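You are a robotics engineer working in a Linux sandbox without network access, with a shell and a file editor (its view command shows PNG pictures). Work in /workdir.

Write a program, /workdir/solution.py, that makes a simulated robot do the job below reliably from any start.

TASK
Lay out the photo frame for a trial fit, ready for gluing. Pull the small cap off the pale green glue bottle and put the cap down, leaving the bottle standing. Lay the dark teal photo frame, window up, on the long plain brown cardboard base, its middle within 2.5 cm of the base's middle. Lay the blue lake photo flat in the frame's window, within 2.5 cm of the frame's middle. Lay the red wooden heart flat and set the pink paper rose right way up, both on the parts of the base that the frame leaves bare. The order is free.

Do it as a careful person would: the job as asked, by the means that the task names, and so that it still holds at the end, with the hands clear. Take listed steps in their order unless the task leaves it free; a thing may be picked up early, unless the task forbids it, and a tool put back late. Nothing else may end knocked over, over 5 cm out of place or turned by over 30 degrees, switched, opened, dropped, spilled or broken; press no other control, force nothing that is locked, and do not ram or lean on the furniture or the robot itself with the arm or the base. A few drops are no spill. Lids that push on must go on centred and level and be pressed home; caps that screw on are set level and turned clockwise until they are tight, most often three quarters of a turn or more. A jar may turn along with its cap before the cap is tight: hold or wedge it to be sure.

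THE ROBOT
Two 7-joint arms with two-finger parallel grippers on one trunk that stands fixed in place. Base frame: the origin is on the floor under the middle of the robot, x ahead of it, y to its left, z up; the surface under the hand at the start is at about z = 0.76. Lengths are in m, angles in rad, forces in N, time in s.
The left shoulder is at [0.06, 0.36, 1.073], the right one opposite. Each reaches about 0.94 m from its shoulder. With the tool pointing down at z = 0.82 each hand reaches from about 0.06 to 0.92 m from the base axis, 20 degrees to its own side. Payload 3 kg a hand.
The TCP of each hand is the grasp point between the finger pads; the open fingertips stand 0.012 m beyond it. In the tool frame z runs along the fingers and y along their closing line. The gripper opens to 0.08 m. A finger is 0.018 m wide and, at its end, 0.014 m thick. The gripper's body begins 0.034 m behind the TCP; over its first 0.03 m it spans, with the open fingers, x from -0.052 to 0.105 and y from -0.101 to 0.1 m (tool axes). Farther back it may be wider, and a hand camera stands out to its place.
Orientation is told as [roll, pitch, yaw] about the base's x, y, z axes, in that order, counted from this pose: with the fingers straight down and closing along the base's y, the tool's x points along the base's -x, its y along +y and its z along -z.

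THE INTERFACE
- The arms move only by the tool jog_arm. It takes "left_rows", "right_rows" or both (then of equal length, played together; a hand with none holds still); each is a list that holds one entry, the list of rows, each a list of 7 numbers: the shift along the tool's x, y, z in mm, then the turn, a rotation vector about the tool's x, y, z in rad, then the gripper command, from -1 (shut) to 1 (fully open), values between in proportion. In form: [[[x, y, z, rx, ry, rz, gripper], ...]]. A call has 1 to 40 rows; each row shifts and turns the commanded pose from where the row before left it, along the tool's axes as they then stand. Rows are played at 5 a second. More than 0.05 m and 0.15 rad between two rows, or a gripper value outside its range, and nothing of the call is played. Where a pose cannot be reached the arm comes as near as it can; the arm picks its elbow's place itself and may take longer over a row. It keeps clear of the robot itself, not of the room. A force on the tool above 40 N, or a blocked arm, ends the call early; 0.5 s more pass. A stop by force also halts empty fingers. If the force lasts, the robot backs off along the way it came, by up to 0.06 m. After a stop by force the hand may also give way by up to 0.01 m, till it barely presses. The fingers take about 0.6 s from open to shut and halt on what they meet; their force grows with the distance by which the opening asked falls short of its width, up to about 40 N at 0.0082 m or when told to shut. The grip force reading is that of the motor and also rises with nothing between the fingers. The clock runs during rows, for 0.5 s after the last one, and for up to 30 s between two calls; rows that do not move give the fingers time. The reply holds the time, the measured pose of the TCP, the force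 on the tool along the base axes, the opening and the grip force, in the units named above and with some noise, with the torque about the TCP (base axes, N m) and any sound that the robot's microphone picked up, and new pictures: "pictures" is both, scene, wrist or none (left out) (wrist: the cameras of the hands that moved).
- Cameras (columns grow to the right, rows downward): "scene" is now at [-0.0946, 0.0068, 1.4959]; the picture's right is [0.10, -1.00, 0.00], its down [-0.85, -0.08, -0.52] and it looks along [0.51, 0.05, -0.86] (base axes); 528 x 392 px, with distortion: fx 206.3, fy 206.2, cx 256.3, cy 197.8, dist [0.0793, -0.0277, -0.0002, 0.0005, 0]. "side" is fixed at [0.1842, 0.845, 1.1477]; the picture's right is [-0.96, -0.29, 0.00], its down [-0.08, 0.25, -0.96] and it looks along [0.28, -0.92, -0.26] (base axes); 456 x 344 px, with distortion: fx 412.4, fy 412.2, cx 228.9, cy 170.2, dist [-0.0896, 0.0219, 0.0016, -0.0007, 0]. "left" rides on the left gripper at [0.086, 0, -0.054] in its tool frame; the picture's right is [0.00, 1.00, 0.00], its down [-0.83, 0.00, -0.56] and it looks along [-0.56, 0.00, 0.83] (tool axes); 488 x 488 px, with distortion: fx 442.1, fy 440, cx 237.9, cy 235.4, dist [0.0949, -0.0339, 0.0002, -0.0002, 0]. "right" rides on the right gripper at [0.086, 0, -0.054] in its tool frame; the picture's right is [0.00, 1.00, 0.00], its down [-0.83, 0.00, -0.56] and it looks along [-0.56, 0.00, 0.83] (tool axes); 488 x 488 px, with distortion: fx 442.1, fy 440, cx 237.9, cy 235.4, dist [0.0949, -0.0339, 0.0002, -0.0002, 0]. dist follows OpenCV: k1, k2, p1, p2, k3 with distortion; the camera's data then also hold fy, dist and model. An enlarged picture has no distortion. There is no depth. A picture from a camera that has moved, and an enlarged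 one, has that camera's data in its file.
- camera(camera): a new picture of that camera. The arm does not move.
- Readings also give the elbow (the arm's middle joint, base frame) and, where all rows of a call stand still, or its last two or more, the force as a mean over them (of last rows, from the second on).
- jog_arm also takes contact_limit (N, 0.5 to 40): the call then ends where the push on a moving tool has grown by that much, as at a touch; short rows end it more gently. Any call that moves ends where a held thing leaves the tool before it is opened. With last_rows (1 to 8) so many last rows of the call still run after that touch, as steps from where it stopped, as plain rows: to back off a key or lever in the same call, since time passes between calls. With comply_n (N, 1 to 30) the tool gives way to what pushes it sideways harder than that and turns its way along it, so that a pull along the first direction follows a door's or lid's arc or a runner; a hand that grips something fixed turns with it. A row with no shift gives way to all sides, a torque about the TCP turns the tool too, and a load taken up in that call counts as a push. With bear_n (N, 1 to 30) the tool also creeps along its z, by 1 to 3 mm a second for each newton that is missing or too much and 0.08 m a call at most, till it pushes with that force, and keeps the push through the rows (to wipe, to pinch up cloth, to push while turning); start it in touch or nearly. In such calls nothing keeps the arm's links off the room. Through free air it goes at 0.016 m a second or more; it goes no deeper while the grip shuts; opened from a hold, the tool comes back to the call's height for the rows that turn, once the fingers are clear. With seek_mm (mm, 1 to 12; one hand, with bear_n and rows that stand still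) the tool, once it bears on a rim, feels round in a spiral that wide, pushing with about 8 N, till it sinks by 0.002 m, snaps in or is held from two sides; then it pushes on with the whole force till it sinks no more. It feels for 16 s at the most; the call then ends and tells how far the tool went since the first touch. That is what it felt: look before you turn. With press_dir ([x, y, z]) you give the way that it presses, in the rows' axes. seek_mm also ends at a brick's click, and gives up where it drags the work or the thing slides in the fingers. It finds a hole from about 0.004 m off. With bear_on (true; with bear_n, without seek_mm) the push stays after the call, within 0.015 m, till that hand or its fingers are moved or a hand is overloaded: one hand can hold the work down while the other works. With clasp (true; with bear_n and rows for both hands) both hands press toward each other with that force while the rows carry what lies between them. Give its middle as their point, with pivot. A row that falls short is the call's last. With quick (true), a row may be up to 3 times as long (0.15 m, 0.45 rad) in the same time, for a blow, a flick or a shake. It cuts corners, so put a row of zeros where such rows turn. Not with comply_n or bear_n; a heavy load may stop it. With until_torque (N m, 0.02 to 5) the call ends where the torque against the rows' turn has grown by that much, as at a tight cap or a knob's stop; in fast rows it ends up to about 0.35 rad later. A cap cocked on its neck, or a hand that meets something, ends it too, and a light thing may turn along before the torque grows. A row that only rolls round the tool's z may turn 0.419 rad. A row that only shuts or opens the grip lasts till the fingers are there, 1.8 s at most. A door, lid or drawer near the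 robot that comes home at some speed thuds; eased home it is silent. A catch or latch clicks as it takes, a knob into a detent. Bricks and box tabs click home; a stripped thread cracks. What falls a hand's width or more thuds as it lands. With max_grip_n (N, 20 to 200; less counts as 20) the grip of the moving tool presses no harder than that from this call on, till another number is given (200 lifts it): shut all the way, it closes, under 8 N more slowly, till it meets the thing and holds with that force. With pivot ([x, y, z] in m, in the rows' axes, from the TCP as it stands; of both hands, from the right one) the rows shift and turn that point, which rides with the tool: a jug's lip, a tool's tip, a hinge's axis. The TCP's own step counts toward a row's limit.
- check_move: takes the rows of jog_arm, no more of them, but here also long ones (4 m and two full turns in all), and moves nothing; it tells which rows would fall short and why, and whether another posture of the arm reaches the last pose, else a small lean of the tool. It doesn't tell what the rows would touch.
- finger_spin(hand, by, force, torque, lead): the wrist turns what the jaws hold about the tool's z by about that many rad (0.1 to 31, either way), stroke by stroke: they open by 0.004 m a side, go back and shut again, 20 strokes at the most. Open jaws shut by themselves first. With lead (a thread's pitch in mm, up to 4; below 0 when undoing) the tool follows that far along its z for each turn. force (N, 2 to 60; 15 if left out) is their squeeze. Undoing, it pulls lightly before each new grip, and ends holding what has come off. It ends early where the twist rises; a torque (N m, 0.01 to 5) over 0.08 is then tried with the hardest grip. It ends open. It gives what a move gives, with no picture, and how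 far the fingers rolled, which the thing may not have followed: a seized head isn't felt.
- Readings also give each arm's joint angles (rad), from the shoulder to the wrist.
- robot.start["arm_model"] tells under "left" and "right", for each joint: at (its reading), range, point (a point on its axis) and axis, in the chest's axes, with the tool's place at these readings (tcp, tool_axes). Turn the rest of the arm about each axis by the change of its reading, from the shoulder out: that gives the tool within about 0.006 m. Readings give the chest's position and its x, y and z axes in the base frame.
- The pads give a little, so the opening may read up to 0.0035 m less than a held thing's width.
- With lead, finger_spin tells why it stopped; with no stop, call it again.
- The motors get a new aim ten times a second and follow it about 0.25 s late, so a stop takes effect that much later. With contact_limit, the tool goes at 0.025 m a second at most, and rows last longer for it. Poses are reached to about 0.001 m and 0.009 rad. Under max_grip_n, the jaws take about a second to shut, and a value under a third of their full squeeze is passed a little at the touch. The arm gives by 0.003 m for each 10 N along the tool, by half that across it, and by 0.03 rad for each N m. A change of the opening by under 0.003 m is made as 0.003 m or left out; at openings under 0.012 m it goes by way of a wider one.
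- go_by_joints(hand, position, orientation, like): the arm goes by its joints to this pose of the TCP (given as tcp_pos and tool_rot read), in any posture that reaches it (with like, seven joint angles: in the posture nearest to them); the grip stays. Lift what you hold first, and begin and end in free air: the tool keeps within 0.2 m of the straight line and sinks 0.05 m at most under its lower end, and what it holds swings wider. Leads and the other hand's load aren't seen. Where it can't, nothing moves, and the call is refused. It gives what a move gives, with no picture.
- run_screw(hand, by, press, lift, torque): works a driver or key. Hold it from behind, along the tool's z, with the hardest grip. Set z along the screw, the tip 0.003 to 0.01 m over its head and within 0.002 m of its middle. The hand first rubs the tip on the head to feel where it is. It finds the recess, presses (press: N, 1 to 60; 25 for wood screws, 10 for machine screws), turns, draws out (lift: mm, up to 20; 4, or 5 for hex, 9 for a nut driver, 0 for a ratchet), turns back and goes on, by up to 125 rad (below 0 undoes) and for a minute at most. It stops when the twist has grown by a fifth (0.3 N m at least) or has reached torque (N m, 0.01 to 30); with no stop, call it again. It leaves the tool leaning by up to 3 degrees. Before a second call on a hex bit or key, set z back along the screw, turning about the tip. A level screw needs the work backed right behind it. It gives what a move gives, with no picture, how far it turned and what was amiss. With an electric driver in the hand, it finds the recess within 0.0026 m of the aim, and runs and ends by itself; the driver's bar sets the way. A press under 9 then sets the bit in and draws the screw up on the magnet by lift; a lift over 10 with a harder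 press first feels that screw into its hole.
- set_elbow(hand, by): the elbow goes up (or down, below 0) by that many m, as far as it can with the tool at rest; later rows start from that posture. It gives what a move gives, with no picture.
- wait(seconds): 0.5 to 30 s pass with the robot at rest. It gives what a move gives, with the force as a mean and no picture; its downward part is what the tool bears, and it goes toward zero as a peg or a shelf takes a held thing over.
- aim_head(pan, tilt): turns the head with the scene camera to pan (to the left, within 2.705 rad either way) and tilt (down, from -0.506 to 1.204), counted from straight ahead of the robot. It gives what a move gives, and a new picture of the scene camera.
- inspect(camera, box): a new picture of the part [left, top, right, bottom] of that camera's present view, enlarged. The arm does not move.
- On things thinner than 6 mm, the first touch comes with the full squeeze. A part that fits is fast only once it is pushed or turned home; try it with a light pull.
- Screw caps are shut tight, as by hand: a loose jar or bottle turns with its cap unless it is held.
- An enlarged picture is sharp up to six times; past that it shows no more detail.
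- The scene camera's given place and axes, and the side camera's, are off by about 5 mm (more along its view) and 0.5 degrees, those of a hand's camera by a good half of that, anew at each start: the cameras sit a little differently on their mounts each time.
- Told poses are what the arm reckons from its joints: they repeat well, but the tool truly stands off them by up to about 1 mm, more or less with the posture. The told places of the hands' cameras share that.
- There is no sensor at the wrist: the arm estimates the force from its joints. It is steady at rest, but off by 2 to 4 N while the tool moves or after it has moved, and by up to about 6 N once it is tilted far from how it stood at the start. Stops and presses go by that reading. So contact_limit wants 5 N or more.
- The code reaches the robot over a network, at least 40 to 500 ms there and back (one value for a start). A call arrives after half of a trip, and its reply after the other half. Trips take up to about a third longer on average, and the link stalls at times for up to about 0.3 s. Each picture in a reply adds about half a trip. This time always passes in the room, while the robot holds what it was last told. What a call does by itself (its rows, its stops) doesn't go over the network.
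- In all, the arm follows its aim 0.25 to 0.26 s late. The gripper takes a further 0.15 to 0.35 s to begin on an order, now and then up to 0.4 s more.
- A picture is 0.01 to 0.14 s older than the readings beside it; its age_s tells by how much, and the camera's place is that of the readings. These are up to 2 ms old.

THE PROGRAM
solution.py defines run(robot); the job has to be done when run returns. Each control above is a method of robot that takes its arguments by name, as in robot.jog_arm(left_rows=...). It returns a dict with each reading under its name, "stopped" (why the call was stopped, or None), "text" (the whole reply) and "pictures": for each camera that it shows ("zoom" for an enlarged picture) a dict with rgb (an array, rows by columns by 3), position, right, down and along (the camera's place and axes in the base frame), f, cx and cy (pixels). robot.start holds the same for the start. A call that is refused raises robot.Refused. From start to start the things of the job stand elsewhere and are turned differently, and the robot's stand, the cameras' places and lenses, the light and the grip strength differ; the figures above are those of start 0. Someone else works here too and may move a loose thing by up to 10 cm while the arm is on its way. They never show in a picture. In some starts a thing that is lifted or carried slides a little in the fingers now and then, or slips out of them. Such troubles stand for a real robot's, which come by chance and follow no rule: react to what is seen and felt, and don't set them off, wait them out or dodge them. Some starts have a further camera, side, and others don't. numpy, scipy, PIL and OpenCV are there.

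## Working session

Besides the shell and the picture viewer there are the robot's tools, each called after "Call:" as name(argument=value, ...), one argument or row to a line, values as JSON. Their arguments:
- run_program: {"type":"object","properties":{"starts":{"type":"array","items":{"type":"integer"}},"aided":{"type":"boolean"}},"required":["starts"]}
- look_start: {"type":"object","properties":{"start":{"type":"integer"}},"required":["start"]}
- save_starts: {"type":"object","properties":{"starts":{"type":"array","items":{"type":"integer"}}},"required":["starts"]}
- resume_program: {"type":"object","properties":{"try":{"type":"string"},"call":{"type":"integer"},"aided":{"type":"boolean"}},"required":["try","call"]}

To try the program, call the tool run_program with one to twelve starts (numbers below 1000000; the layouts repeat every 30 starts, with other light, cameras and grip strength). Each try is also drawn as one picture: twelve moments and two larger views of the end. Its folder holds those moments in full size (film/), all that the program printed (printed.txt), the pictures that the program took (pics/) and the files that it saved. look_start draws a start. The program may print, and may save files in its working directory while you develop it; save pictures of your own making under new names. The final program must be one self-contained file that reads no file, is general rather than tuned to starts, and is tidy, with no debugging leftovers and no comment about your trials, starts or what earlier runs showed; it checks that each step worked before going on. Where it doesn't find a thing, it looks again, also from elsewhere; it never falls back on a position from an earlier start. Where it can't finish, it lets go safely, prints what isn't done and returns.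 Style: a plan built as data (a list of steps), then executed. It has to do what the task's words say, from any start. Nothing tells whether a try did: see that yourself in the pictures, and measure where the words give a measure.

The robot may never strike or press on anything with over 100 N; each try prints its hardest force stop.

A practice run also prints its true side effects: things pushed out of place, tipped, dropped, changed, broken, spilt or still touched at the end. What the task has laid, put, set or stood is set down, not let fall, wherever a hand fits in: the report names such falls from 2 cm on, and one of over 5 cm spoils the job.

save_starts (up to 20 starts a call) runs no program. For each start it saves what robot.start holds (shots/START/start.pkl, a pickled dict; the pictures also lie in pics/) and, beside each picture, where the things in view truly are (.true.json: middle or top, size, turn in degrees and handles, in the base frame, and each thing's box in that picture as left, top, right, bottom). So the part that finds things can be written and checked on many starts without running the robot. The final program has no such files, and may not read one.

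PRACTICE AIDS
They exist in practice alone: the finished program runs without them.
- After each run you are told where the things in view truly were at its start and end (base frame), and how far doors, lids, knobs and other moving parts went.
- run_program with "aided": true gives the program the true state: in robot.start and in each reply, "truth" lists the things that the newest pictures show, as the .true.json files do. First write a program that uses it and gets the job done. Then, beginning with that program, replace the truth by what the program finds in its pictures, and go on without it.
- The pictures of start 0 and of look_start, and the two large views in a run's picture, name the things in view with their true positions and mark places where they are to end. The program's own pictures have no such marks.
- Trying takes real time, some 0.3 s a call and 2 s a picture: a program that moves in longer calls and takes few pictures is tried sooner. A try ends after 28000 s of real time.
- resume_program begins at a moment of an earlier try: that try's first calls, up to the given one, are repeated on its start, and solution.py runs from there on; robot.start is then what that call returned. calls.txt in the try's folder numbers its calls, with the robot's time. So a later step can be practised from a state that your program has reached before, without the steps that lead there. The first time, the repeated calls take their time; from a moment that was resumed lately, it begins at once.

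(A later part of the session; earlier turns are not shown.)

```bash
cd /workdir; cat src/e_job.py
```

```text
# ---------------------------------------------------------------- knowing where the things are

VIEW_DISTANCE = {'base': 0.36, 'frame': 0.26, 'photo': 0.22, 'heart': 0.18, 'rose': 0.18, 'bottle': 0.27, 'cap': 0.18}
SEEN_WITH = {'base': ('frame', 'heart', 'rose'), 'frame': ('photo',), 'photo': ('frame',)}
HIDDEN_BY = {'base': 'frame', 'cap': 'bottle'}
SURVEYED = ('frame', 'base', 'photo', 'heart', 'rose', 'bottle')  # the frame comes first, as it may hide the base
ROUND = np.arange(-180, 180, 30) * DEG


def view_of(name, thing, axes):
    """The pose with these tool axes from which the hand camera has a thing in its middle."""
    middle = thing.at + UP * SIZE[name][2] / 2
    return Pose(middle - axes @ (CAMERA_PLACE + VIEW_DISTANCE[name] * CAMERA_AXIS), axes)


def leanings(heading, place, shoulder):
    """Upright tool axes and, for a place far from or close to the shoulder, leaning ones; with their costs."""
    outward, reach = np.sign(np.cos(heading - bearing(place - shoulder))), apart(place, shoulder)
    leans = [0, 12, 24] if reach > 0.73 else [0, -12] if reach < 0.33 else [0]
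    return [(tool(heading, (90 - outward * lean) * DEG), abs(lean) / 40) for lean in leans]


def views_of(name, thing, hand, headings=ROUND):
    return [Option([view_of(name, thing, axes)], cost) for heading in headings
            for axes, cost in leanings(heading, thing.at, hand.arm.shoulder)]


class Bench:
    """What is known of the table and the things on it, and the ways of finding out."""

    def __init__(self, robot):
        self.robot = robot
        self.left, self.right = Hand(robot, 'left'), Hand(robot, 'right')
        self.things = {}
        self.last_places = {}  # where each thing was last seen close up or left; it is not sought far from there
        self.presumed = set()  # things that were handled and have not been seen since
        self.upright = set()  # things that were seen to stand and have not been handled since
        self.view, self.unseen = None, []  # a hand camera's latest chart, and what was missed in it
        self.edge = Room.PLATFORM.at[0] + Room.PLATFORM.length / 2
        self.chart = self.free_space = None
        self.head_error = np.zeros(3)
        self.cameras_trued = self.bottle_held = False
        self.window = None  # its outline, in the frame's own axes
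        self.photo_seated = False
        self.poor_views = []

    def known(self, *names):
        return all(name in self.things and name not in self.presumed for name in names)

    def note(self, name, thing):
        self.things[name], self.last_places[name] = thing, thing.at
        self.presumed.discard(name)

    def presume(self, name, place, yaw):
        self.note(name, self.lying(name, place, yaw))
        self.presumed.add(name)
        self.upright.discard(name)

    def hand_for(self, name):
        return self.left if name in ('bottle', 'cap') else self.right

    def room(self, hand, target=None):
        other = self.right if hand is self.left else self.left
        boxes = {name: box_of(name, thing) for name, thing in self.things.items()}
        if 'bottle' in boxes and not self.bottle_held and target != 'bottle':  # it is easily knocked over
            boxes['bottle'] = boxes['bottle']._replace(length=0.055, width=0.055, top=boxes['bottle'].top + 0.005)
        targets = [boxes.pop(target)] if target in boxes else []
        return Room(self.edge, list(boxes.values()), targets, *other.balls())

    def space(self, points, *without):
        """How far places on the table are from clutter and from the known things."""
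        ground = np.asarray(points) * [1, 1, 0]
        gaps = [box_gap(box_of(name, thing), ground) for name, thing in self.things.items() if name not in without]
        return np.min([self.chart.sample(self.free_space, ground + TABLE * UP - self.head_error, 0), *gaps], axis=0)

    def lying(self, name, place, yaw):
        """A thing at a place, at the height of what it would lie on there."""
        ground, height = at_height(place, 0), TABLE
        base, frame = self.things.get('base'), self.things.get('frame')
        if name not in ('base', 'bottle') and base and box_gap(box_of('base', base), ground) < 0:
            height += SIZE['base'][2]
        if name not in ('base', 'bottle', 'frame') and frame and box_gap(box_of('frame', frame), ground) < 0:
            inside = np.all(np.abs(to_local(frame, ground)[:2]) < np.array(WINDOW) / 2)
            height = frame.at[2] + (WINDOW_FLOOR if inside else SIZE['frame'][2])
        return Thing(at_height(place, height), yaw)

    def park(self, hand):
        if not hand.is_at(hand.rest):
            hand.begin([Option([hand.rest])], self.room(hand))

    def spotted(self, view, name, allowed):
        """A thing as a chart shows it among the allowed cells, or None."""
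        z = self.things[name].at[2] if name in self.things else TABLE
        cover = [box_of(other, thing) for other, thing in self.things.items() if other == HIDDEN_BY.get(name)]
        places = view.at_level(z + SIZE[name][2])
        reach = np.linalg.norm((places - self.hand_for(name).arm.shoulder)[..., :2], axis=-1)
        on_table = (places[..., 0] > self.edge - 0.02) & (places[..., 1] < 0.48) & (reach < 0.96)
        if name in self.last_places:
            on_table &= np.linalg.norm(places - self.last_places[name], axis=-1) < 0.25
        score, thing = spot(view, name, view.seen & on_table & allowed(places), z, cover)
        if score < LEAST_SCORE[name]:
            return None
        level = self.lying(name, thing.at, thing.yaw).at[2]
        return thing._replace(at=view.eye + (thing.at - view.eye) * view.scale(z) / view.scale(level))

    def survey(self, ruled_out=()):
        """Looks for all missing things with the head camera, but not at places that are ruled out."""
        for hand in (self.right,) if self.bottle_held else (self.right, self.left):
            self.park(hand)
        pictures = [{**picture, 'position': picture['position'] + self.head_error}
                    for picture in survey_pictures(self.robot)]
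        view = View(pictures, [0.7, 0.0], 1.25, 0.002)
        if self.chart is None:
            self.edge = view.table_edge(0.6, 0.14, np.linspace(-0.3, 0.3, 61)) or self.edge
        view.balance(self.edge)
        for name in SURVEYED:
            thing = self.things.get(name) or self.spotted(view, name, lambda places: np.all(
                [np.linalg.norm((places - place)[..., :2], axis=-1) > 0.04 for place in ruled_out], axis=0))
            if thing:
                self.things[name] = thing
        if self.chart is None:
            self.chart = view
            self.free_space = view.free_space(self.edge, [box_of(*item) for item in self.things.items()])

    def find(self, name, ruled_out=()):
        """Looks for a missing thing with the head camera, then with a hand camera from several places."""
        if name not in self.things:
            self.survey(ruled_out)
        hand = self.hand_for(name)
        side = np.sign(hand.arm.shoulder[1])
        for out, across in ((0.4, 0.03), (0.4, 0.3), (0.15, 0.3), (0.15, 0.03), (0.3, -0.15), (0.3, 0.15)):
            if name in self.things:
                return
            station = Thing(np.array([self.edge + out, side * across, TABLE]), 0.0)
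            hand.begin(self.shunning(views_of('base', station, hand)), self.room(hand))
            self.measure(hand, name)
        if name not in self.things:
            self.poor_views.append(hand.pose.axes)
            raise Setback(f'the {name} was not found')

    def see(self, view, name):
        """Measures a thing near where it was, or anywhere in the chart if it is missing; tells whether it shows."""
        old = self.things.get(name)
        thing = self.spotted(view, name, lambda places: old is None or np.linalg.norm(places - old.at, axis=-1) < 0.2)
        thing = thing and refine(view, name, thing)
        if thing and old and name not in PATCH:
            thing = thing._replace(yaw=old.yaw + wrap(thing.yaw - old.yaw, np.pi))
        if thing:
            self.note(name, thing)
        return bool(thing)

    def together(self, name, other):
        return ({name, other} <= set(self.things)
                and apart(self.things[other].at, self.things[name].at) < max(SIZE[name] + SIZE[other]) / 2 + 0.01)

    def measure(self, hand, name):
        """Measures a thing, and what lies on or under it, with a hand camera; tells whether all of them show."""
        view = self.view = hand_view(hand.picture()).balance(self.edge)
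        names = [name] + [other for other in SEEN_WITH.get(name, ()) if self.together(name, other)]
        self.unseen = [other for other in (*SURVEYED, 'cap') if other in names and not self.see(view, other)]
        outline = name == 'frame' and not self.unseen and window_outline(view, self.things['frame'])
        if outline:
            self.window = outline._replace(thing=Thing(to_local(self.things['frame'], outline.thing.at), 0.0))
        if name in ('frame', 'photo'):
            self.photo_seated = (len(names) == 2 and not self.unseen
                                 and lies_within(view, self.window_at(SIZE['frame'][2]), self.things['photo']))
        return not self.unseen

    def window_at(self, height):
        """The middle of the window at a height over the frame's underside."""
        frame = self.things['frame']
        return Thing(to_world(frame, at_height(self.window.thing.at if self.window else [0, 0], height)), frame.yaw)

    def shunning(self, options):
        """Makes routes dearer that begin with a view from which something did not show or did not work."""
        def dislike(axes):
            return 0.7 * sum(angle_between(poor, axes) < 50 * DEG for poor in self.poor_views)

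        return [option._replace(cost=option.cost + dislike(option.poses[0].axes)) for option in options]

    def sight(self, hand, name, options_for):
        """Looks at a thing from the start of the best route to it; gives that route as it suits what was seen."""
        ruled_out, misses = [], 0
        for _ in range(7):
            self.find(name, ruled_out)
            hand.asked = OPEN
            try:
                hand.begin(self.shunning(options_for(self.things[name])), self.room(hand, name))
            except NoWay:
                if name in self.last_places:
                    raise
                ruled_out.append(self.things.pop(name).at)  # seen from afar only, it may be something else
                continue
            if self.measure(hand, name):
                options = options_for(self.things[name])
                near = [option for option in options if hand.is_at(option.poses[0], 0.035, 20 * DEG)]
                route = hand.arm.choose(hand.joints, near, self.room(hand, name), at_work=True) if near else None
                if route:
                    return route
                continue
            self.poor_views.append(hand.pose.axes)
            misses += 1
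            if misses % 2 == 0 or name == 'bottle':
                lost = {other: self.things.pop(other) for other in self.unseen}
                ruled_out += [lost[name].at] if name in lost and misses > 2 else []
        raise Setback(f'there was no good view of the {name}')

    def look(self, name, headings=ROUND):
        self.sight(self.right, name, lambda thing: views_of(name, thing, self.right, headings))
        return self.things[name]

    def look_at_edge(self):
        """Measures the table's front edge from above, where nothing hangs before it."""
        hand = self.right
        hand.begin(views_of('frame', Thing(np.array([self.edge, 0.02, TABLE]), 0.0), hand, [0.0]), self.room(hand))
        edge = hand_view(hand.picture()).table_edge(self.edge + 0.05, self.edge - 0.05, np.linspace(-0.07, 0.11, 61))
        if edge is None:
            raise Setback("the table's edge did not show")
        self.edge = edge

    def true_cameras(self):
        """Finds from two views of the frame how far the right hand's and the head's camera are off their places."""
        hand = self.right
        self.find('frame')
        surveyed, frames, effects, heights = self.things['frame'], [], [], []
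        for heading in (90 * DEG, -90 * DEG):
            frames.append(self.look('frame', [heading]))
            if self.window is None:
                raise Setback("the frame's window did not show")
            axes, eye = hand.pose.axes, hand.pose.at + hand.pose.axes @ CAMERA_PLACE
            ray = frames[-1].at - eye
            effects.append((axes - np.outer(ray, axes[2]) / ray[2])[:2])
            heights.append([*axes[2], -ray[2] * (1 / self.window.scale - 1)])
        height = np.mean(heights, axis=0)
        error = np.linalg.solve(np.vstack([effects[0] - effects[1], height[:3]]),
                                [*(frames[1].at - frames[0].at)[:2], height[3]])
        if np.linalg.norm(np.cross(error, CAMERA_AXIS)) > 0.011 or abs(frames[1].yaw - frames[0].yaw) > 2 * DEG:
            raise Setback('the two views of the frame do not agree')
        hand.camera_error = error
        frame = frames[1]._replace(at=frames[1].at + np.r_[effects[1] @ error, 0])
        if apart(frame.at, surveyed.at) < 0.03:
            self.head_error = at_height(frame.at - surveyed.at, 0)
            self.edge += self.head_error[0]
            self.things = {name: thing._replace(at=thing.at + self.head_error) for name, thing in self.things.items()}
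        self.things['frame'] = frame
        self.cameras_trued = True
```

```bash
cd /workdir; head -c 29000 src/f_work.py
```

```text
# ---------------------------------------------------------------- the work

CARRY_HEIGHT = 0.03  # of a thing's underside over the table: clear of a rose on the base
BOTTLE_GRIP_HEIGHT = 0.069
BOTTLE_LIFT = 0.013
OVERHANG = 0.032  # of the photo over the table's edge, so that a finger gets under it
PHOTO_POINTS = lattice(*[np.linspace(-0.5, 0.5, 4)] * 2, [0]) * SIZE['photo']

# Openings at which each thing is held.
HOLDS = {'bottle': (0.033, 0.043), 'cap': (0.0095, 0.017), 'frame': (0.015, 0.026), 'photo': (0.0006, 0.004),
         'heart': (0.017, 0.036), 'rose': (0.017, 0.03)}
# Closing line, grip point in the thing's own axes, and cost.
GRIPS = {'heart': [(90 * DEG, (0.006, 0), 0.1), (45 * DEG, (0.002, 0.0035), 0), (-45 * DEG, (0.002, -0.0035), 0)],
         'rose': [(closing * DEG, (0, 0), 0) for closing in range(0, 180, 30)]}
# How to tell a fallen thing, the opening and how far toward its top to take it, and the dip and height to let it go at.
RIGHTING = {'cap': (fallen_cap, 0.035, 0.006, 42 * DEG, 0.019), 'rose': (overturned_rose, 0.038, 0.0, 36 * DEG, 0.026)}


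def tips_on(point, axes):
    """The pose that has the lowest edge of the fingertips at a point."""
    low_side = -np.sign(axes[2, 0]) * FINGER_HALF_WIDTH
    tilted = min(1.0, abs(axes[2, 0]) / 0.4)
    over = axes @ [0.4 * tilted * low_side, 0, FINGERTIP]
    return Pose(point - at_height(over, axes[2] @ [low_side, 0, FINGERTIP]), axes)


def fingertips(pose, width):
    """Points on the ends of the fingers at an opening."""
    across = [side * (width / 2 + out) for side in (-1, 1) for out in (0, FINGER_THICKNESS + 0.002)]
    return pose.at + lattice([-FINGER_HALF_WIDTH, FINGER_HALF_WIDTH], across, [FINGERTIP]) @ pose.axes.T


def under_photo(foot, heading, slope, dip, roll, depth, width):
    """The pose whose lower finger reaches by depth under the near end of a photo that slopes up from its far end."""
    end = foot + SIZE['photo'][0] * (np.sin(slope) * UP - np.cos(slope) * flat(heading))
    axes = tool(heading, dip)
    return Pose(end + axes @ [width / 2, 0, depth - FINGERTIP], tool(heading, dip, roll))


def transfer(name, thing, goal, grip):
    """The poses of moving a flat thing: view, over it, grip, lifted, over the goal, and set down."""
    end = carried(grip, thing, goal)
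    high = grip.at[2] - thing.at[2] + max(TABLE + CARRY_HEIGHT, thing.at[2] + 0.015)
    view = view_of(name, thing, grip.axes)
    return [view, shifted(grip, 0.025 * UP), grip, raised(grip, high), raised(end, high), end]


def bottle_grip(bottle):
    """The side grip of a standing bottle, with the fingers along its yaw."""
    return Pose(bottle.at + BOTTLE_GRIP_HEIGHT * UP, tool(bottle.yaw, 6 * DEG))


def bottle_view(bottle):
    return view_of('bottle', bottle, tool(bottle.yaw, 25 * DEG))


class Job(Bench):
    """The steps of the work, and the checks on them."""

    def __init__(self, robot):
        super().__init__(robot)
        self.bottle_home = None
        self.bottle_turn = 0.0
        self.cap_off = self.reviewed = False

    # ---- taking and setting down

    def grasp(self, hand, name, force=20):
        if hand.jaws(0, force):
            raise Setback(f'the fingers caught on something at the {name}')
        self.check_hold(hand, name)

    def close_on(self, hand, name, grip):
        """Takes a small thing with the fingertips just off what it lies on."""
        hand.move(shifted(grip, 0.016 * UP), step=0.015)
        hand.feel(grip, step=0.001, deeper=0.008)
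        if hand.pose.at[2] > grip.at[2] + 0.002:
            self.poor_views.append(grip.axes)
            raise Setback(f'the fingers came down on something at the {name}')
        hand.move(shifted(hand.pose, 0.0007 * UP), step=0.003)
        self.grasp(hand, name)

    @staticmethod
    def check_hold(hand, name):
        least, most = HOLDS[name]
        if not least <= hand.opening <= most:
            raise Setback(f'the {name} is not in the fingers (opening {hand.opening:.4f} m)')

    def lower(self, hand, name, pose):
        """Lowers what a hand holds to a pose, or till it rests; it may have slid down in the fingers."""
        if hand.pose.at[2] > pose.at[2] + 0.03:
            hand.move(shifted(pose, 0.025 * UP), step=0.015)
        if hand.feel(shifted(pose, 0.0002 * UP)):
            hand.play([shifted(hand.pose, 0.0007 * UP)], 0.003)
        self.check_hold(hand, name)

    def set_down(self, hand, name, pose):
        self.lower(hand, name, pose)
        hand.jaws(hand.opening + 0.016)
        hand.move(shifted(hand.pose, 0.05 * UP), step=0.015)

    def finger_cost(self, pose, width, name):
        """Grows as the open fingers come near other things."""
        tips = fingertips(pose, width)
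        below = [other for other, thing in self.things.items() if box_of(other, thing).top < tips[:, 2].min() + 0.002]
        return 60 * max(0, 0.012 - self.space(tips, name, *below).min())

    def stands(self, name):
        """Looks at the cap or the rose from straight above; tells whether it is upright."""
        self.sight(self.hand_for(name), name,
                   lambda thing: [Option([view_of(name, thing, tool(way, 56 * DEG))]) for way in ROUND])
        fallen = RIGHTING[name][0](self.view, self.things[name])
        if fallen:
            self.note(name, fallen)
        else:
            self.upright.add(name)
        return not fallen

    def clear_spot(self, name):
        """A place on the table, near a small thing, with room for the fingers all round."""
        own = at_height(self.things[name].at, TABLE)
        places = own + lattice(*[np.linspace(-0.1, 0.1, 11)] * 2, [0])
        room = np.minimum(self.space(places, name), places[:, 0] - self.edge)
        stretch = np.maximum(np.linalg.norm((places - self.hand_for(name).arm.shoulder)[:, :2], axis=1) - 0.66, 0)
        return places[np.argmax(np.minimum(room, 0.05) - 0.2 * np.linalg.norm(places - own, axis=1) - 0.4 * stretch)]

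    def stand_up(self, name):
        """Tilts a fallen cap or rose upright in a clear place; one that lies awkwardly is only moved and turned."""
        hand, thing, spot = self.hand_for(name), self.things[name], self.clear_spot(name)
        _, width, offset, dip, height = RIGHTING[name]
        grip = tips_on(to_world(thing, [offset, 0, 0.001]), tool(thing.yaw, 116 * DEG))
        moves = [(grip, Pose(spot + height * UP, tool(heading, dip)), 0) for heading in ROUND]
        handy = np.sign(hand.arm.shoulder[1]) * np.array([-135, 60]) * DEG
        for way, yaw in product(ROUND, handy[np.abs(wrap(handy - thing.yaw)) > 30 * DEG]):
            grip = tips_on(thing.at + 0.001 * UP, tool(thing.yaw + way))
            moves.append((grip, carried(grip, thing, Thing(spot, yaw)), 1 + abs(np.sin(way))))
        options = []
        for grip, end, cost in moves:
            lifted = shifted(grip, 0.025 * UP)
            options.append(Option([lifted, grip, lifted, raised(end, lifted.at[2]), end],
                                  cost + 3 * self.finger_cost(grip, width, name)))
        hand.asked = width
        _, grip, lifted, over, end = hand.begin(self.shunning(options), self.room(hand, name)).poses
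        self.close_on(hand, name, grip)
        try:
            hand.move(lifted, over, step=0.012)
            self.set_down(hand, name, end)
        finally:
            self.presume(name, hand.pose.at, 0.0)

    def let_go(self, side):
        """After a setback: sets down what a hand may still hold, and draws it clear."""
        hand = getattr(self, side)
        if hand.asked == 0:
            hand.jaws(0, 20)
            if hand.opening > HOLDS['photo'][1]:
                hand.feel(Pose(at_height(hand.pose.at, TABLE), hand.pose.axes))
                hand.play([shifted(hand.pose, 0.001 * UP)], 0.003)
            hand.jaws(OPEN if hand is self.left else hand.opening + 0.02)
        clear = backed(hand.pose, 0.06 if hand is self.left else 0.03)
        if hand.pose.at[2] < TRAVEL_HEIGHT:
            hand.play([clear, raised(clear, TRAVEL_HEIGHT)], 0.015)
        if hand is self.left:
            self.bottle_held = False

    # ---- bottle and cap

    def bottle_spot(self):
        """A clear place for the bottle that both hands reach, away from the rest of the work."""
        places = lattice(np.arange(self.edge + 0.06, 0.62, 0.01), np.arange(0.16, 0.42, 0.01), [TABLE])
        work = np.min([box_gap(box_of(name, self.things[name]), places)
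                       for name in ('frame', 'photo', 'base') if name in self.things], axis=0, initial=1.0)
        reach = np.linalg.norm((places - self.right.arm.shoulder)[:, :2], axis=1)
        score = (4 * np.minimum(self.space(places, 'bottle'), 0.055) + 2 * np.minimum(work, 0.13)
                 - 3 * np.maximum(reach - 0.82, 0) - 0.3 * np.linalg.norm(places[:, :2] - [0.5, 0.3], axis=1))
        return places[np.argmax(score)]

    def bottle_way(self, start, goal):
        """The poses that carry the bottle low over the table, round other things, to a goal."""
        bends = (start.at + goal.at) / 2 + lattice(*[np.linspace(-0.12, 0.12, 13)] * 2, [0])
        ways = np.concatenate([np.linspace(start.at, bends, 12), np.linspace(bends, goal.at, 12)])
        costs = (200 * (np.maximum(0.035 - self.space(ways, 'bottle'), 0) ** 2).sum(0)
                 + 20 * (np.diff(ways, axis=0) ** 2).sum((0, 2)) + (ways[..., 0].min(0) < self.edge + 0.04))
        bend = Thing(bends[np.argmin(costs)], start.yaw + wrap(goal.yaw - start.yaw) / 2)
        return [shifted(bottle_grip(place), BOTTLE_LIFT * UP) for place in (start, bend, goal)] + [bottle_grip(goal)]

    def take_bottle(self, goal_for):
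        """Takes the bottle by its side with the left hand and stands it where goal_for says for that heading."""
        hand = self.left

        def options(bottle):
            found = []
            for swerve in np.arange(-60, 46, 15) * DEG:
                bottle = bottle._replace(yaw=bearing(bottle.at - hand.arm.shoulder) + swerve)
                grip = bottle_grip(bottle)
                found.append(Option([bottle_view(bottle), backed(grip, 0.08), grip,
                                     *self.bottle_way(bottle, goal_for(bottle.yaw))], 0.1 * abs(swerve), bottle))
            return found

        route = self.sight(hand, 'bottle', options)
        bottle, grip = route.note, route.poses[2]
        for distance in (0.08, 0.04):
            hand.move(backed(grip, distance), step=0.015)
            if not self.measure(hand, 'bottle') or apart(self.things['bottle'].at, bottle.at) > 0.02:
                raise Setback('the bottle is no longer where it was seen')
        self.presumed.add('bottle')
        if hand.feel(grip, step=0.004):
            raise Setback('the left hand met something on its way to the bottle')
        self.grasp(hand, 'bottle')
        self.bottle_held = True
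        self.bottle_home = bottle.at if self.bottle_home is None else self.bottle_home
        self.carry_bottle(goal_for(bottle.yaw))

    def held_bottle(self):
        return Thing(at_height(self.left.pose.at, TABLE), bearing(self.left.pose.axes[:, 2]))

    def carry_bottle(self, goal):
        """Watches the bottle on its way: once it has slid down in the fingers it would drag on the table and tip."""
        hand, start = self.left, self.held_bottle()
        *way, end = self.bottle_way(start, goal)
        gripped = held_collar(hand.picture())
        try:
            for pose in legs([hand.pose, *way], 0.016):
                hand.move(pose, step=0.009)
                collar = held_collar(hand.picture())
                if (collar & gripped).sum() < 0.8 * (collar | gripped).sum():
                    raise Setback('the bottle has shifted in the fingers')
            self.lower(hand, 'bottle', end)
        finally:
            self.presume('bottle', *self.held_bottle())
            self.bottle_turn += wrap(self.things['bottle'].yaw - start.yaw)

    def hold_bottle(self):
        spot = self.bottle_spot()
        self.take_bottle(lambda heading: Thing(spot, -90 * DEG))

    def cap_routes(self):
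        """Ways to take the cap from the side opposite the left hand, pull it off and stand it beside the bottle."""
        bottle = self.held_bottle()
        places = np.array([bottle.at + reach * flat(bottle.yaw + side * DEG)
                           for reach in (0.06, 0.08, 0.11) for side in range(-60, 61, 20)])
        off_way = np.linalg.norm(places[:, None] - np.linspace(bottle.at, self.bottle_home, 20), axis=2)
        scores = (2 * np.minimum(self.space(places, 'bottle'), 0.035) + 2 * np.minimum(places[:, 0] - self.edge, 0.06)
                  + np.minimum(off_way.min(1), 0.06) + 0.5 * np.minimum(off_way[:, -1], 0.12) + 0.1 * places[:, 1])
        seat, options = Thing(bottle.at + CAP_SEAT * UP, 0.0), []
        for dip, (place, score) in product((55 * DEG, 65 * DEG), zip(places, scores)):
            grip = Pose(seat.at + 0.017 * UP, tool(bottle.yaw + np.pi, dip))
            end = carried(grip, seat, Thing(place, 0.0))
            pulled = shifted(grip, 0.028 * UP)
            poses = [backed(grip, 0.06), grip, pulled, raised(end, pulled.at[2]), end]
            options.append(Option(poses, -10 * score, place))
        return options

    def uncap(self):
        hand = self.right
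        hand.asked = 0.035
        route = hand.begin(self.cap_routes(), self.room(hand))
        planned = self.held_bottle()
        for _ in range(3):
            if not self.measure(hand, 'bottle'):
                raise Setback('the top of the bottle did not show')
            if nozzle_shows(self.view, self.things['bottle']):
                self.cap_off = True
                return
            if apart(self.things['bottle'].at, self.left.pose.at) < 0.008:
                break
            self.left.jaws(0.055)
            if self.measure(hand, 'bottle'):
                self.left.move(bottle_grip(planned._replace(at=self.things['bottle'].at)), step=0.005)
            self.grasp(self.left, 'bottle')
        shift = self.things['bottle'].at - planned.at
        _, grip, pulled, over, end = (shifted(pose, shift) for pose in route.poses)
        hand.move(backed(grip, 0.03), step=0.01)
        if hand.feel(grip, step=0.003):
            raise Setback('the right hand met something on its way to the cap')
        self.grasp(hand, 'cap')
        hand.move(pulled, step=0.003)
        self.check_hold(hand, 'cap')
        self.cap_off = True
        self.presume('cap', route.note + shift, 0.0)
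        hand.move(over, step=0.015)
        self.set_down(hand, 'cap', end)

    def return_bottle(self):
        hand = self.left

        def home(heading):
            return Thing(self.bottle_home, heading - self.bottle_turn)

        if self.bottle_held:
            self.carry_bottle(home(self.held_bottle().yaw))
        else:
            self.take_bottle(home)
        self.bottle_held = False
        hand.jaws(OPEN)
        hand.move(backed(hand.pose, 0.08), step=0.012)
        self.sight(hand, 'bottle', lambda bottle: [Option([bottle_view(Thing(bottle.at, way))]) for way in ROUND])
        self.cap_off = nozzle_shows(self.view, self.things['bottle'])

    def bottle_stands_free(self):
        if self.bottle_held or not self.known('bottle'):
            return False
        return self.bottle_home is None or (apart(self.things['bottle'].at, self.bottle_home) < 0.03
                                            and abs(self.bottle_turn) < 20 * DEG)

    def stand_cap(self):
        if not self.stands('cap'):
            self.stand_up('cap')

    # ---- frame, heart and rose

    def frame_on_base(self):
        frame, base = self.things.get('frame'), self.things.get('base')
        return (self.known('frame', 'base') and apart(frame.at, base.at) < 0.012
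                and abs(wrap(frame.yaw - base.yaw - np.pi / 2, np.pi)) < 15 * DEG)

    def frame_goal(self):
        """The frame lies across the base, which leaves both ends of the base bare."""
        if self.frame_on_base():
            return self.things['frame']
        base = self.things['base']
        return Thing(base.at + SIZE['base'][2] * UP, base.yaw + np.pi / 2)

    def lay_frame(self):
        hand, base = self.right, self.look('base')
        if self.frame_on_base():
            return
        border = (SIZE['frame'][1] + WINDOW[1]) / 4

        def options(frame):
            found = []
            for side, facing, crossing in product((-1, 1), (0, np.pi), (-np.pi / 2, np.pi / 2)):
                for axes, cost in leanings(frame.yaw + facing, frame.at, hand.arm.shoulder):
                    grip = tips_on(to_world(frame, [0, side * border, WINDOW_FLOOR + 0.002]), axes)
                    poses = transfer('frame', frame, Thing(base.at + SIZE['base'][2] * UP, base.yaw + crossing), grip)
                    crowding = sum(self.finger_cost(pose, 0.04, 'frame') for pose in (grip, poses[-1]))
                    found.append(Option(poses, cost + crowding))
            return found

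        _, above, grip, lifted, over, end = self.sight(hand, 'frame', options).poses
        frame = self.things['frame']
        hand.asked = 0.04
        hand.move(shifted(above, 0.02 * UP), above, step=0.02)
        if hand.feel(shifted(grip, (TABLE - frame.at[2]) * UP), step=0.0015):
            hand.move(shifted(hand.pose, 0.002 * UP), step=0.003)
        self.grasp(hand, 'frame')
        self.photo_seated = False
        try:
            hand.move(raised(lifted, hand.pose.at[2] + 0.01), over, step=0.015)
            self.set_down(hand, 'frame', end)
        finally:
            spin = bearing(hand.pose.axes[:, 1]) - bearing(grip.axes[:, 1])
            self.presume('frame', hand.pose.at + turned(spin * UP) @ (frame.at - grip.at), frame.yaw + spin)
        self.look('base')

    def on_bare_base(self, name):
        if not self.known(name, 'base'):
            return False
        middle = at_height(self.things[name].at, 0)
        return (box_gap(box_of('base', self.things['base']), middle) < -0.017
                and box_gap(box_of('frame', self.frame_goal()), middle) > SIZE[name][1] / 2 + 0.003)

    def off_frame_place(self, name):
        """Whether the heart or the rose leaves room for the frame and the fingers that bring it."""
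        if not {name, 'base'} <= set(self.things) or self.on_bare_base(name):
            return True
        return box_gap(box_of('frame', self.frame_goal()), at_height(self.things[name].at, 0)) > 0.035

    def bare_spot(self, name):
        """The middle of the base's bare end that falls to the heart or the rose."""
        base = self.things['base']
        shift = to_local(base, self.frame_goal().at)[0]
        ends = [to_world(base, [shift / 2 + side * (SIZE['base'][0] + SIZE['frame'][1]) / 4, 0, SIZE['base'][2]])
                for side in (-1, 1)]
        own = self.things[name].at
        other = self.things.get({'heart': 'rose', 'rose': 'heart'}[name])
        if other is None:
            return min(ends, key=lambda end: apart(end, own))
        costs = [apart(ends[k], own) + apart(ends[1 - k], other.at) + (apart(ends[k], other.at) < 0.05) for k in (0, 1)]
        return ends[int(np.argmin(costs))]

    def lay_trim(self, name):
        """Moves the heart or the rose onto a bare end of the base."""
        hand, width = self.right, SIZE[name][1] + 0.018
        if not (self.known(name) and self.frame_on_base()):
            self.look('base')
        if self.on_bare_base(name):
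            return

        def options(thing):
            found, spot = [], self.bare_spot(name)
            for (closing, offset, cost), side, spin in product(GRIPS[name], (-1, 1), (-60 * DEG, 0, 60 * DEG)):
                for axes, lean_cost in leanings(thing.yaw + closing + side * np.pi / 2, thing.at, hand.arm.shoulder):
                    grip = tips_on(to_world(thing, [*offset, 0.001]), axes)
                    poses = transfer(name, thing, Thing(spot, thing.yaw + spin), grip)
                    crowding = sum(self.finger_cost(pose, width, name) for pose in (grip, poses[-1]))
                    found.append(Option(poses, cost + lean_cost + 0.05 * abs(spin) + crowding))
            return found

        _, above, grip, lifted, over, end = self.sight(hand, name, options).poses
        hand.asked = width
        hand.move(above, step=0.015)
        self.close_on(hand, name, grip)
        try:
            hand.move(lifted, over, step=0.015)
            self.set_down(hand, name, end)
        finally:
            self.presume(name, hand.pose.at, 0.0)
        self.look('base')

    def set_rose(self):
        if not self.stands('rose'):
            self.stand_up('rose')
        elif not self.on_bare_base('rose'):
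            self.lay_trim('rose')

    def rose_is_set(self):
        return self.on_bare_base('rose') and 'rose' in self.upright

    # ---- photo

    def leans(self, photo):
        """Whether a photo that is not on the frame lies partly on the frame or the base."""
        points = to_world(photo, PHOTO_POINTS) * [1, 1, 0]
        gap = min(box_gap(box_of(name, self.things[name]), points).min() for name in ('frame', 'base'))
        return gap < 0 and photo.at[2] <= self.things['frame'].at[2]

    def press_spot(self, photo):
        """Where to press on the photo: in its middle or, so as not to bend one that leans, at its low edge."""
        if not self.leans(photo):
            return Thing(to_world(photo, [0.006, 0, 0]), photo.yaw)
        edges = [Thing(photo.at + reach * flat(photo.yaw + turn * DEG), photo.yaw + turn * DEG)
                 for reach, turn in ((0.032, 0), (0.019, 90), (0.032, 180), (0.019, 270))]
        return max(edges, key=lambda edge: self.space(to_world(edge, lattice([0], [-0.02, 0.02], [0])), 'photo').min())

    def slide_photo(self, path_for):
        """Presses on the photo with both fingertips and slides it along the places that path_for gives."""
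        hand = self.right

        def options(photo):
            photo = photo._replace(yaw=wrap(photo.yaw, np.pi))
            found, spot, path = [], self.press_spot(photo), path_for(photo)
            farthest = max((photo, *path), key=lambda place: apart(place.at, hand.arm.shoulder))
            for facing in (0, np.pi):
                for axes, cost in leanings(spot.yaw + facing, farthest.at, hand.arm.shoulder):
                    press = tips_on(spot.at + SIZE['photo'][2] * UP, axes)
                    found.append(Option([view_of('photo', photo, axes), shifted(press, 0.012 * UP), press,
                                         *[carried(press, photo, place) for place in path]], cost, path[-1]))
            return found

        route = self.sight(hand, 'photo', options)
        _, above, press, *path = route.poses
        photo = self.things['photo']
        hand.asked = 0.024
        hand.move(shifted(above, 0.02 * UP), above, step=0.02)
        if not hand.feel(press, step=0.001, deeper=photo.at[2] - TABLE + 0.008):
            raise Setback('the fingers did not meet the photo')
        if photo.at[2] == TABLE and not self.leans(photo) and not refine(hand_view(hand.picture()), 'photo', photo):
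            raise Setback('the photo is no longer where it was seen')
        hand.play([shifted(pose, (hand.pose.at[2] - press.at[2]) * UP) for pose in path], 0.008, bear_n=5)
        self.presume('photo', *route.note)
        hand.play([shifted(hand.pose, 0.035 * UP)], 0.01)

    def way_clear(self, photo):
        """The place to which a leaning photo is best drawn off what it leans on."""
        shifts = np.array([reach * flat(way) for reach in (0.03, 0.05, 0.07, 0.09) for way in ROUND])
        points = to_world(photo, PHOTO_POINTS) + np.linspace(0, shifts, 6)[:, :, None]
        crowding = (np.maximum(0.012 - self.space(points, 'photo'), 0) ** 2).sum(2)
        lengths, ends = np.linalg.norm(shifts, axis=1), photo.at + shifts
        costs = (lengths * (1 + 3000 * crowding.mean(0)) + 1000 * crowding[-1]
                 + 0.3 * np.linalg.norm(ends[:, :2] - [self.edge, 0], axis=1) + (ends[:, 0] < self.edge + 0.05))
        return [photo._replace(at=ends[np.argmin(costs)])]

    def way_to_edge(self, photo):
        """Two places by which the photo slides clear of other things till it juts over the table's edge."""
        if self.leans(photo):
            return self.way_clear(photo)
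        last = self.edge - OVERHANG + SIZE['photo'][0] / 2
        back, aside, end_y = lattice([-0.03, 0, 0.05, 0.12], np.arange(-3, 16) * 0.02, np.arange(-3, 5) * 0.04).T
        bends = np.stack(np.broadcast_arrays(np.maximum(last, photo.at[0] - back), photo.at[1] + aside, photo.at[2]), 1)
        ends = np.stack(np.broadcast_arrays(last, end_y, photo.at[2]), 1)
        middles = np.concatenate([np.linspace(photo.at, bends, 8), np.linspace(bends, ends, 14)])
        crowding = np.maximum(0.025 - self.space(middles[:, :, None] + PHOTO_POINTS, 'photo').min(2), 0) ** 2
        lengths = np.linalg.norm(np.diff(middles, axis=0), axis=2).sum(0)
        stretch = np.maximum(np.linalg.norm((bends - self.right.arm.shoulder)[:, :2], axis=1) - 0.84, 0)
        best = np.argmin(500 * crowding.sum(0) + lengths + 0.3 * np.abs(end_y - 0.02) + 30 * stretch)
        return [Thing(bends[best], photo.yaw if back[best] == aside[best] == 0 else 0.0), Thing(ends[best], 0.0)]

    def juts_out(self):
        photo = self.things['photo']
        return (abs(self.edge - photo.at[0] + SIZE['photo'][0] / 2 - OVERHANG) < 0.006
                and abs(wrap(photo.yaw, np.pi)) < 8 * DEG)

    def photo_routes(self):
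        """Ways to pinch the jutting photo, stand its far end in the window and let it down on the lower finger."""
        photo, window = self.things['photo'], self.window_at(WINDOW_FLOOR)
        heading = wrap(photo.yaw, np.pi)
        foot = at_height(photo.at + flat(heading) * SIZE['photo'][0] / 2, TABLE)
        options = []
        dips = np.array([46, 54, 62]) * DEG
        for roll, facing, dip, turn_late in product((np.pi / 2, -np.pi / 2), (0, np.pi), dips, (False, True)):
            scoop = [under_photo(foot + 0.002 * part * flat(heading), heading, 14 * DEG * part, (49 - 9 * part) * DEG,
                                 roll, 0.017, OPEN) for part in (0, 0.5, 1)]
            before = shifted(scoop[0], -0.004 * flat(heading))
            way = window.yaw + facing
            goal = window.at + 0.0005 * UP + (WINDOW[0] / 2 - 0.01) * flat(way)
            stood = under_photo(goal, way, dip + 2 * DEG, dip, roll, 0.014, 0)
            lowered = [under_photo(goal, way, slope, dip + part * (62 * DEG - dip), roll, 0.012, 0.03)
                       for part, slope in zip((0.25, 0.5, 0.75, 1), np.linspace(dip - 7 * DEG, 16 * DEG, 5)[1:])]
            lifted, over = shifted(scoop[-1], [0.04, 0, 0.045]), shifted(stood, 0.025 * UP)
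            midway = Pose(over.at + 0.03 * UP, tool(heading, 62 * DEG, roll)) if turn_late else lifted
            drawn = shifted(lowered[-1], -0.014 * flat(way))
            options.append(Option([backed(before, 0.07), before, *scoop, lifted, midway, over, stood, *lowered, drawn],
                                  dip - dips[0] + 0.3 * turn_late))
        return options

    def carry_photo(self):
        """Slides the photo, too thin to be taken off the top, to the table's edge and lays it in the window."""
        hand = self.right
        self.look_at_edge()
        for _ in range(3):
            if 'photo' not in self.things or not self.juts_out():
                self.slide_photo(self.way_to_edge)
            self.look('frame')
            self.look('photo', np.arange(-90, 91, 30) * DEG)
            if self.juts_out():
                break
        else:
            raise Setback('the photo did not come to the edge of the table')
        poses = hand.begin(self.photo_routes(), self.room(hand, 'photo')).poses
        (_, before, *scoop, lifted, midway, over, stood), (*lowered, drawn) = poses[:9], poses[9:]
        hand.move(before, step=0.01)
        hand.move(*scoop, step=0.005)
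        self.grasp(hand, 'photo', force=200)
        try:
            hand.move(lifted, midway, over, step=0.015)
            hand.move(stood, step=0.005)
            self.check_hold(hand, 'photo')
        finally:
            self.presume('photo', hand.pose.at + 0.04 * hand.pose.axes[:, 2], bearing(hand.pose.axes[:, 2]))
        hand.jaws(0.03)
        hand.move(*lowered, step=0.005)
        hand.move(drawn, shifted(drawn, 0.04 * UP), step=0.005)

    def way_to_window(self, photo):
        window = self.window_at(0)
        return [Thing(at_height(window.at, photo.at[2]), photo.yaw + wrap(window.yaw - photo.yaw, np.pi))]

    def look_at_window(self):
        self.look('frame', self.things['frame'].yaw + np.array([-15, 0, 15, 165, 180, 195]) * DEG)

    def lay_photo(self):
        """Brings the photo to the window or, where it already lies on the frame, slides it to the middle."""
        photo = self.things['photo'] if self.known('photo') else self.look('photo')
    
```

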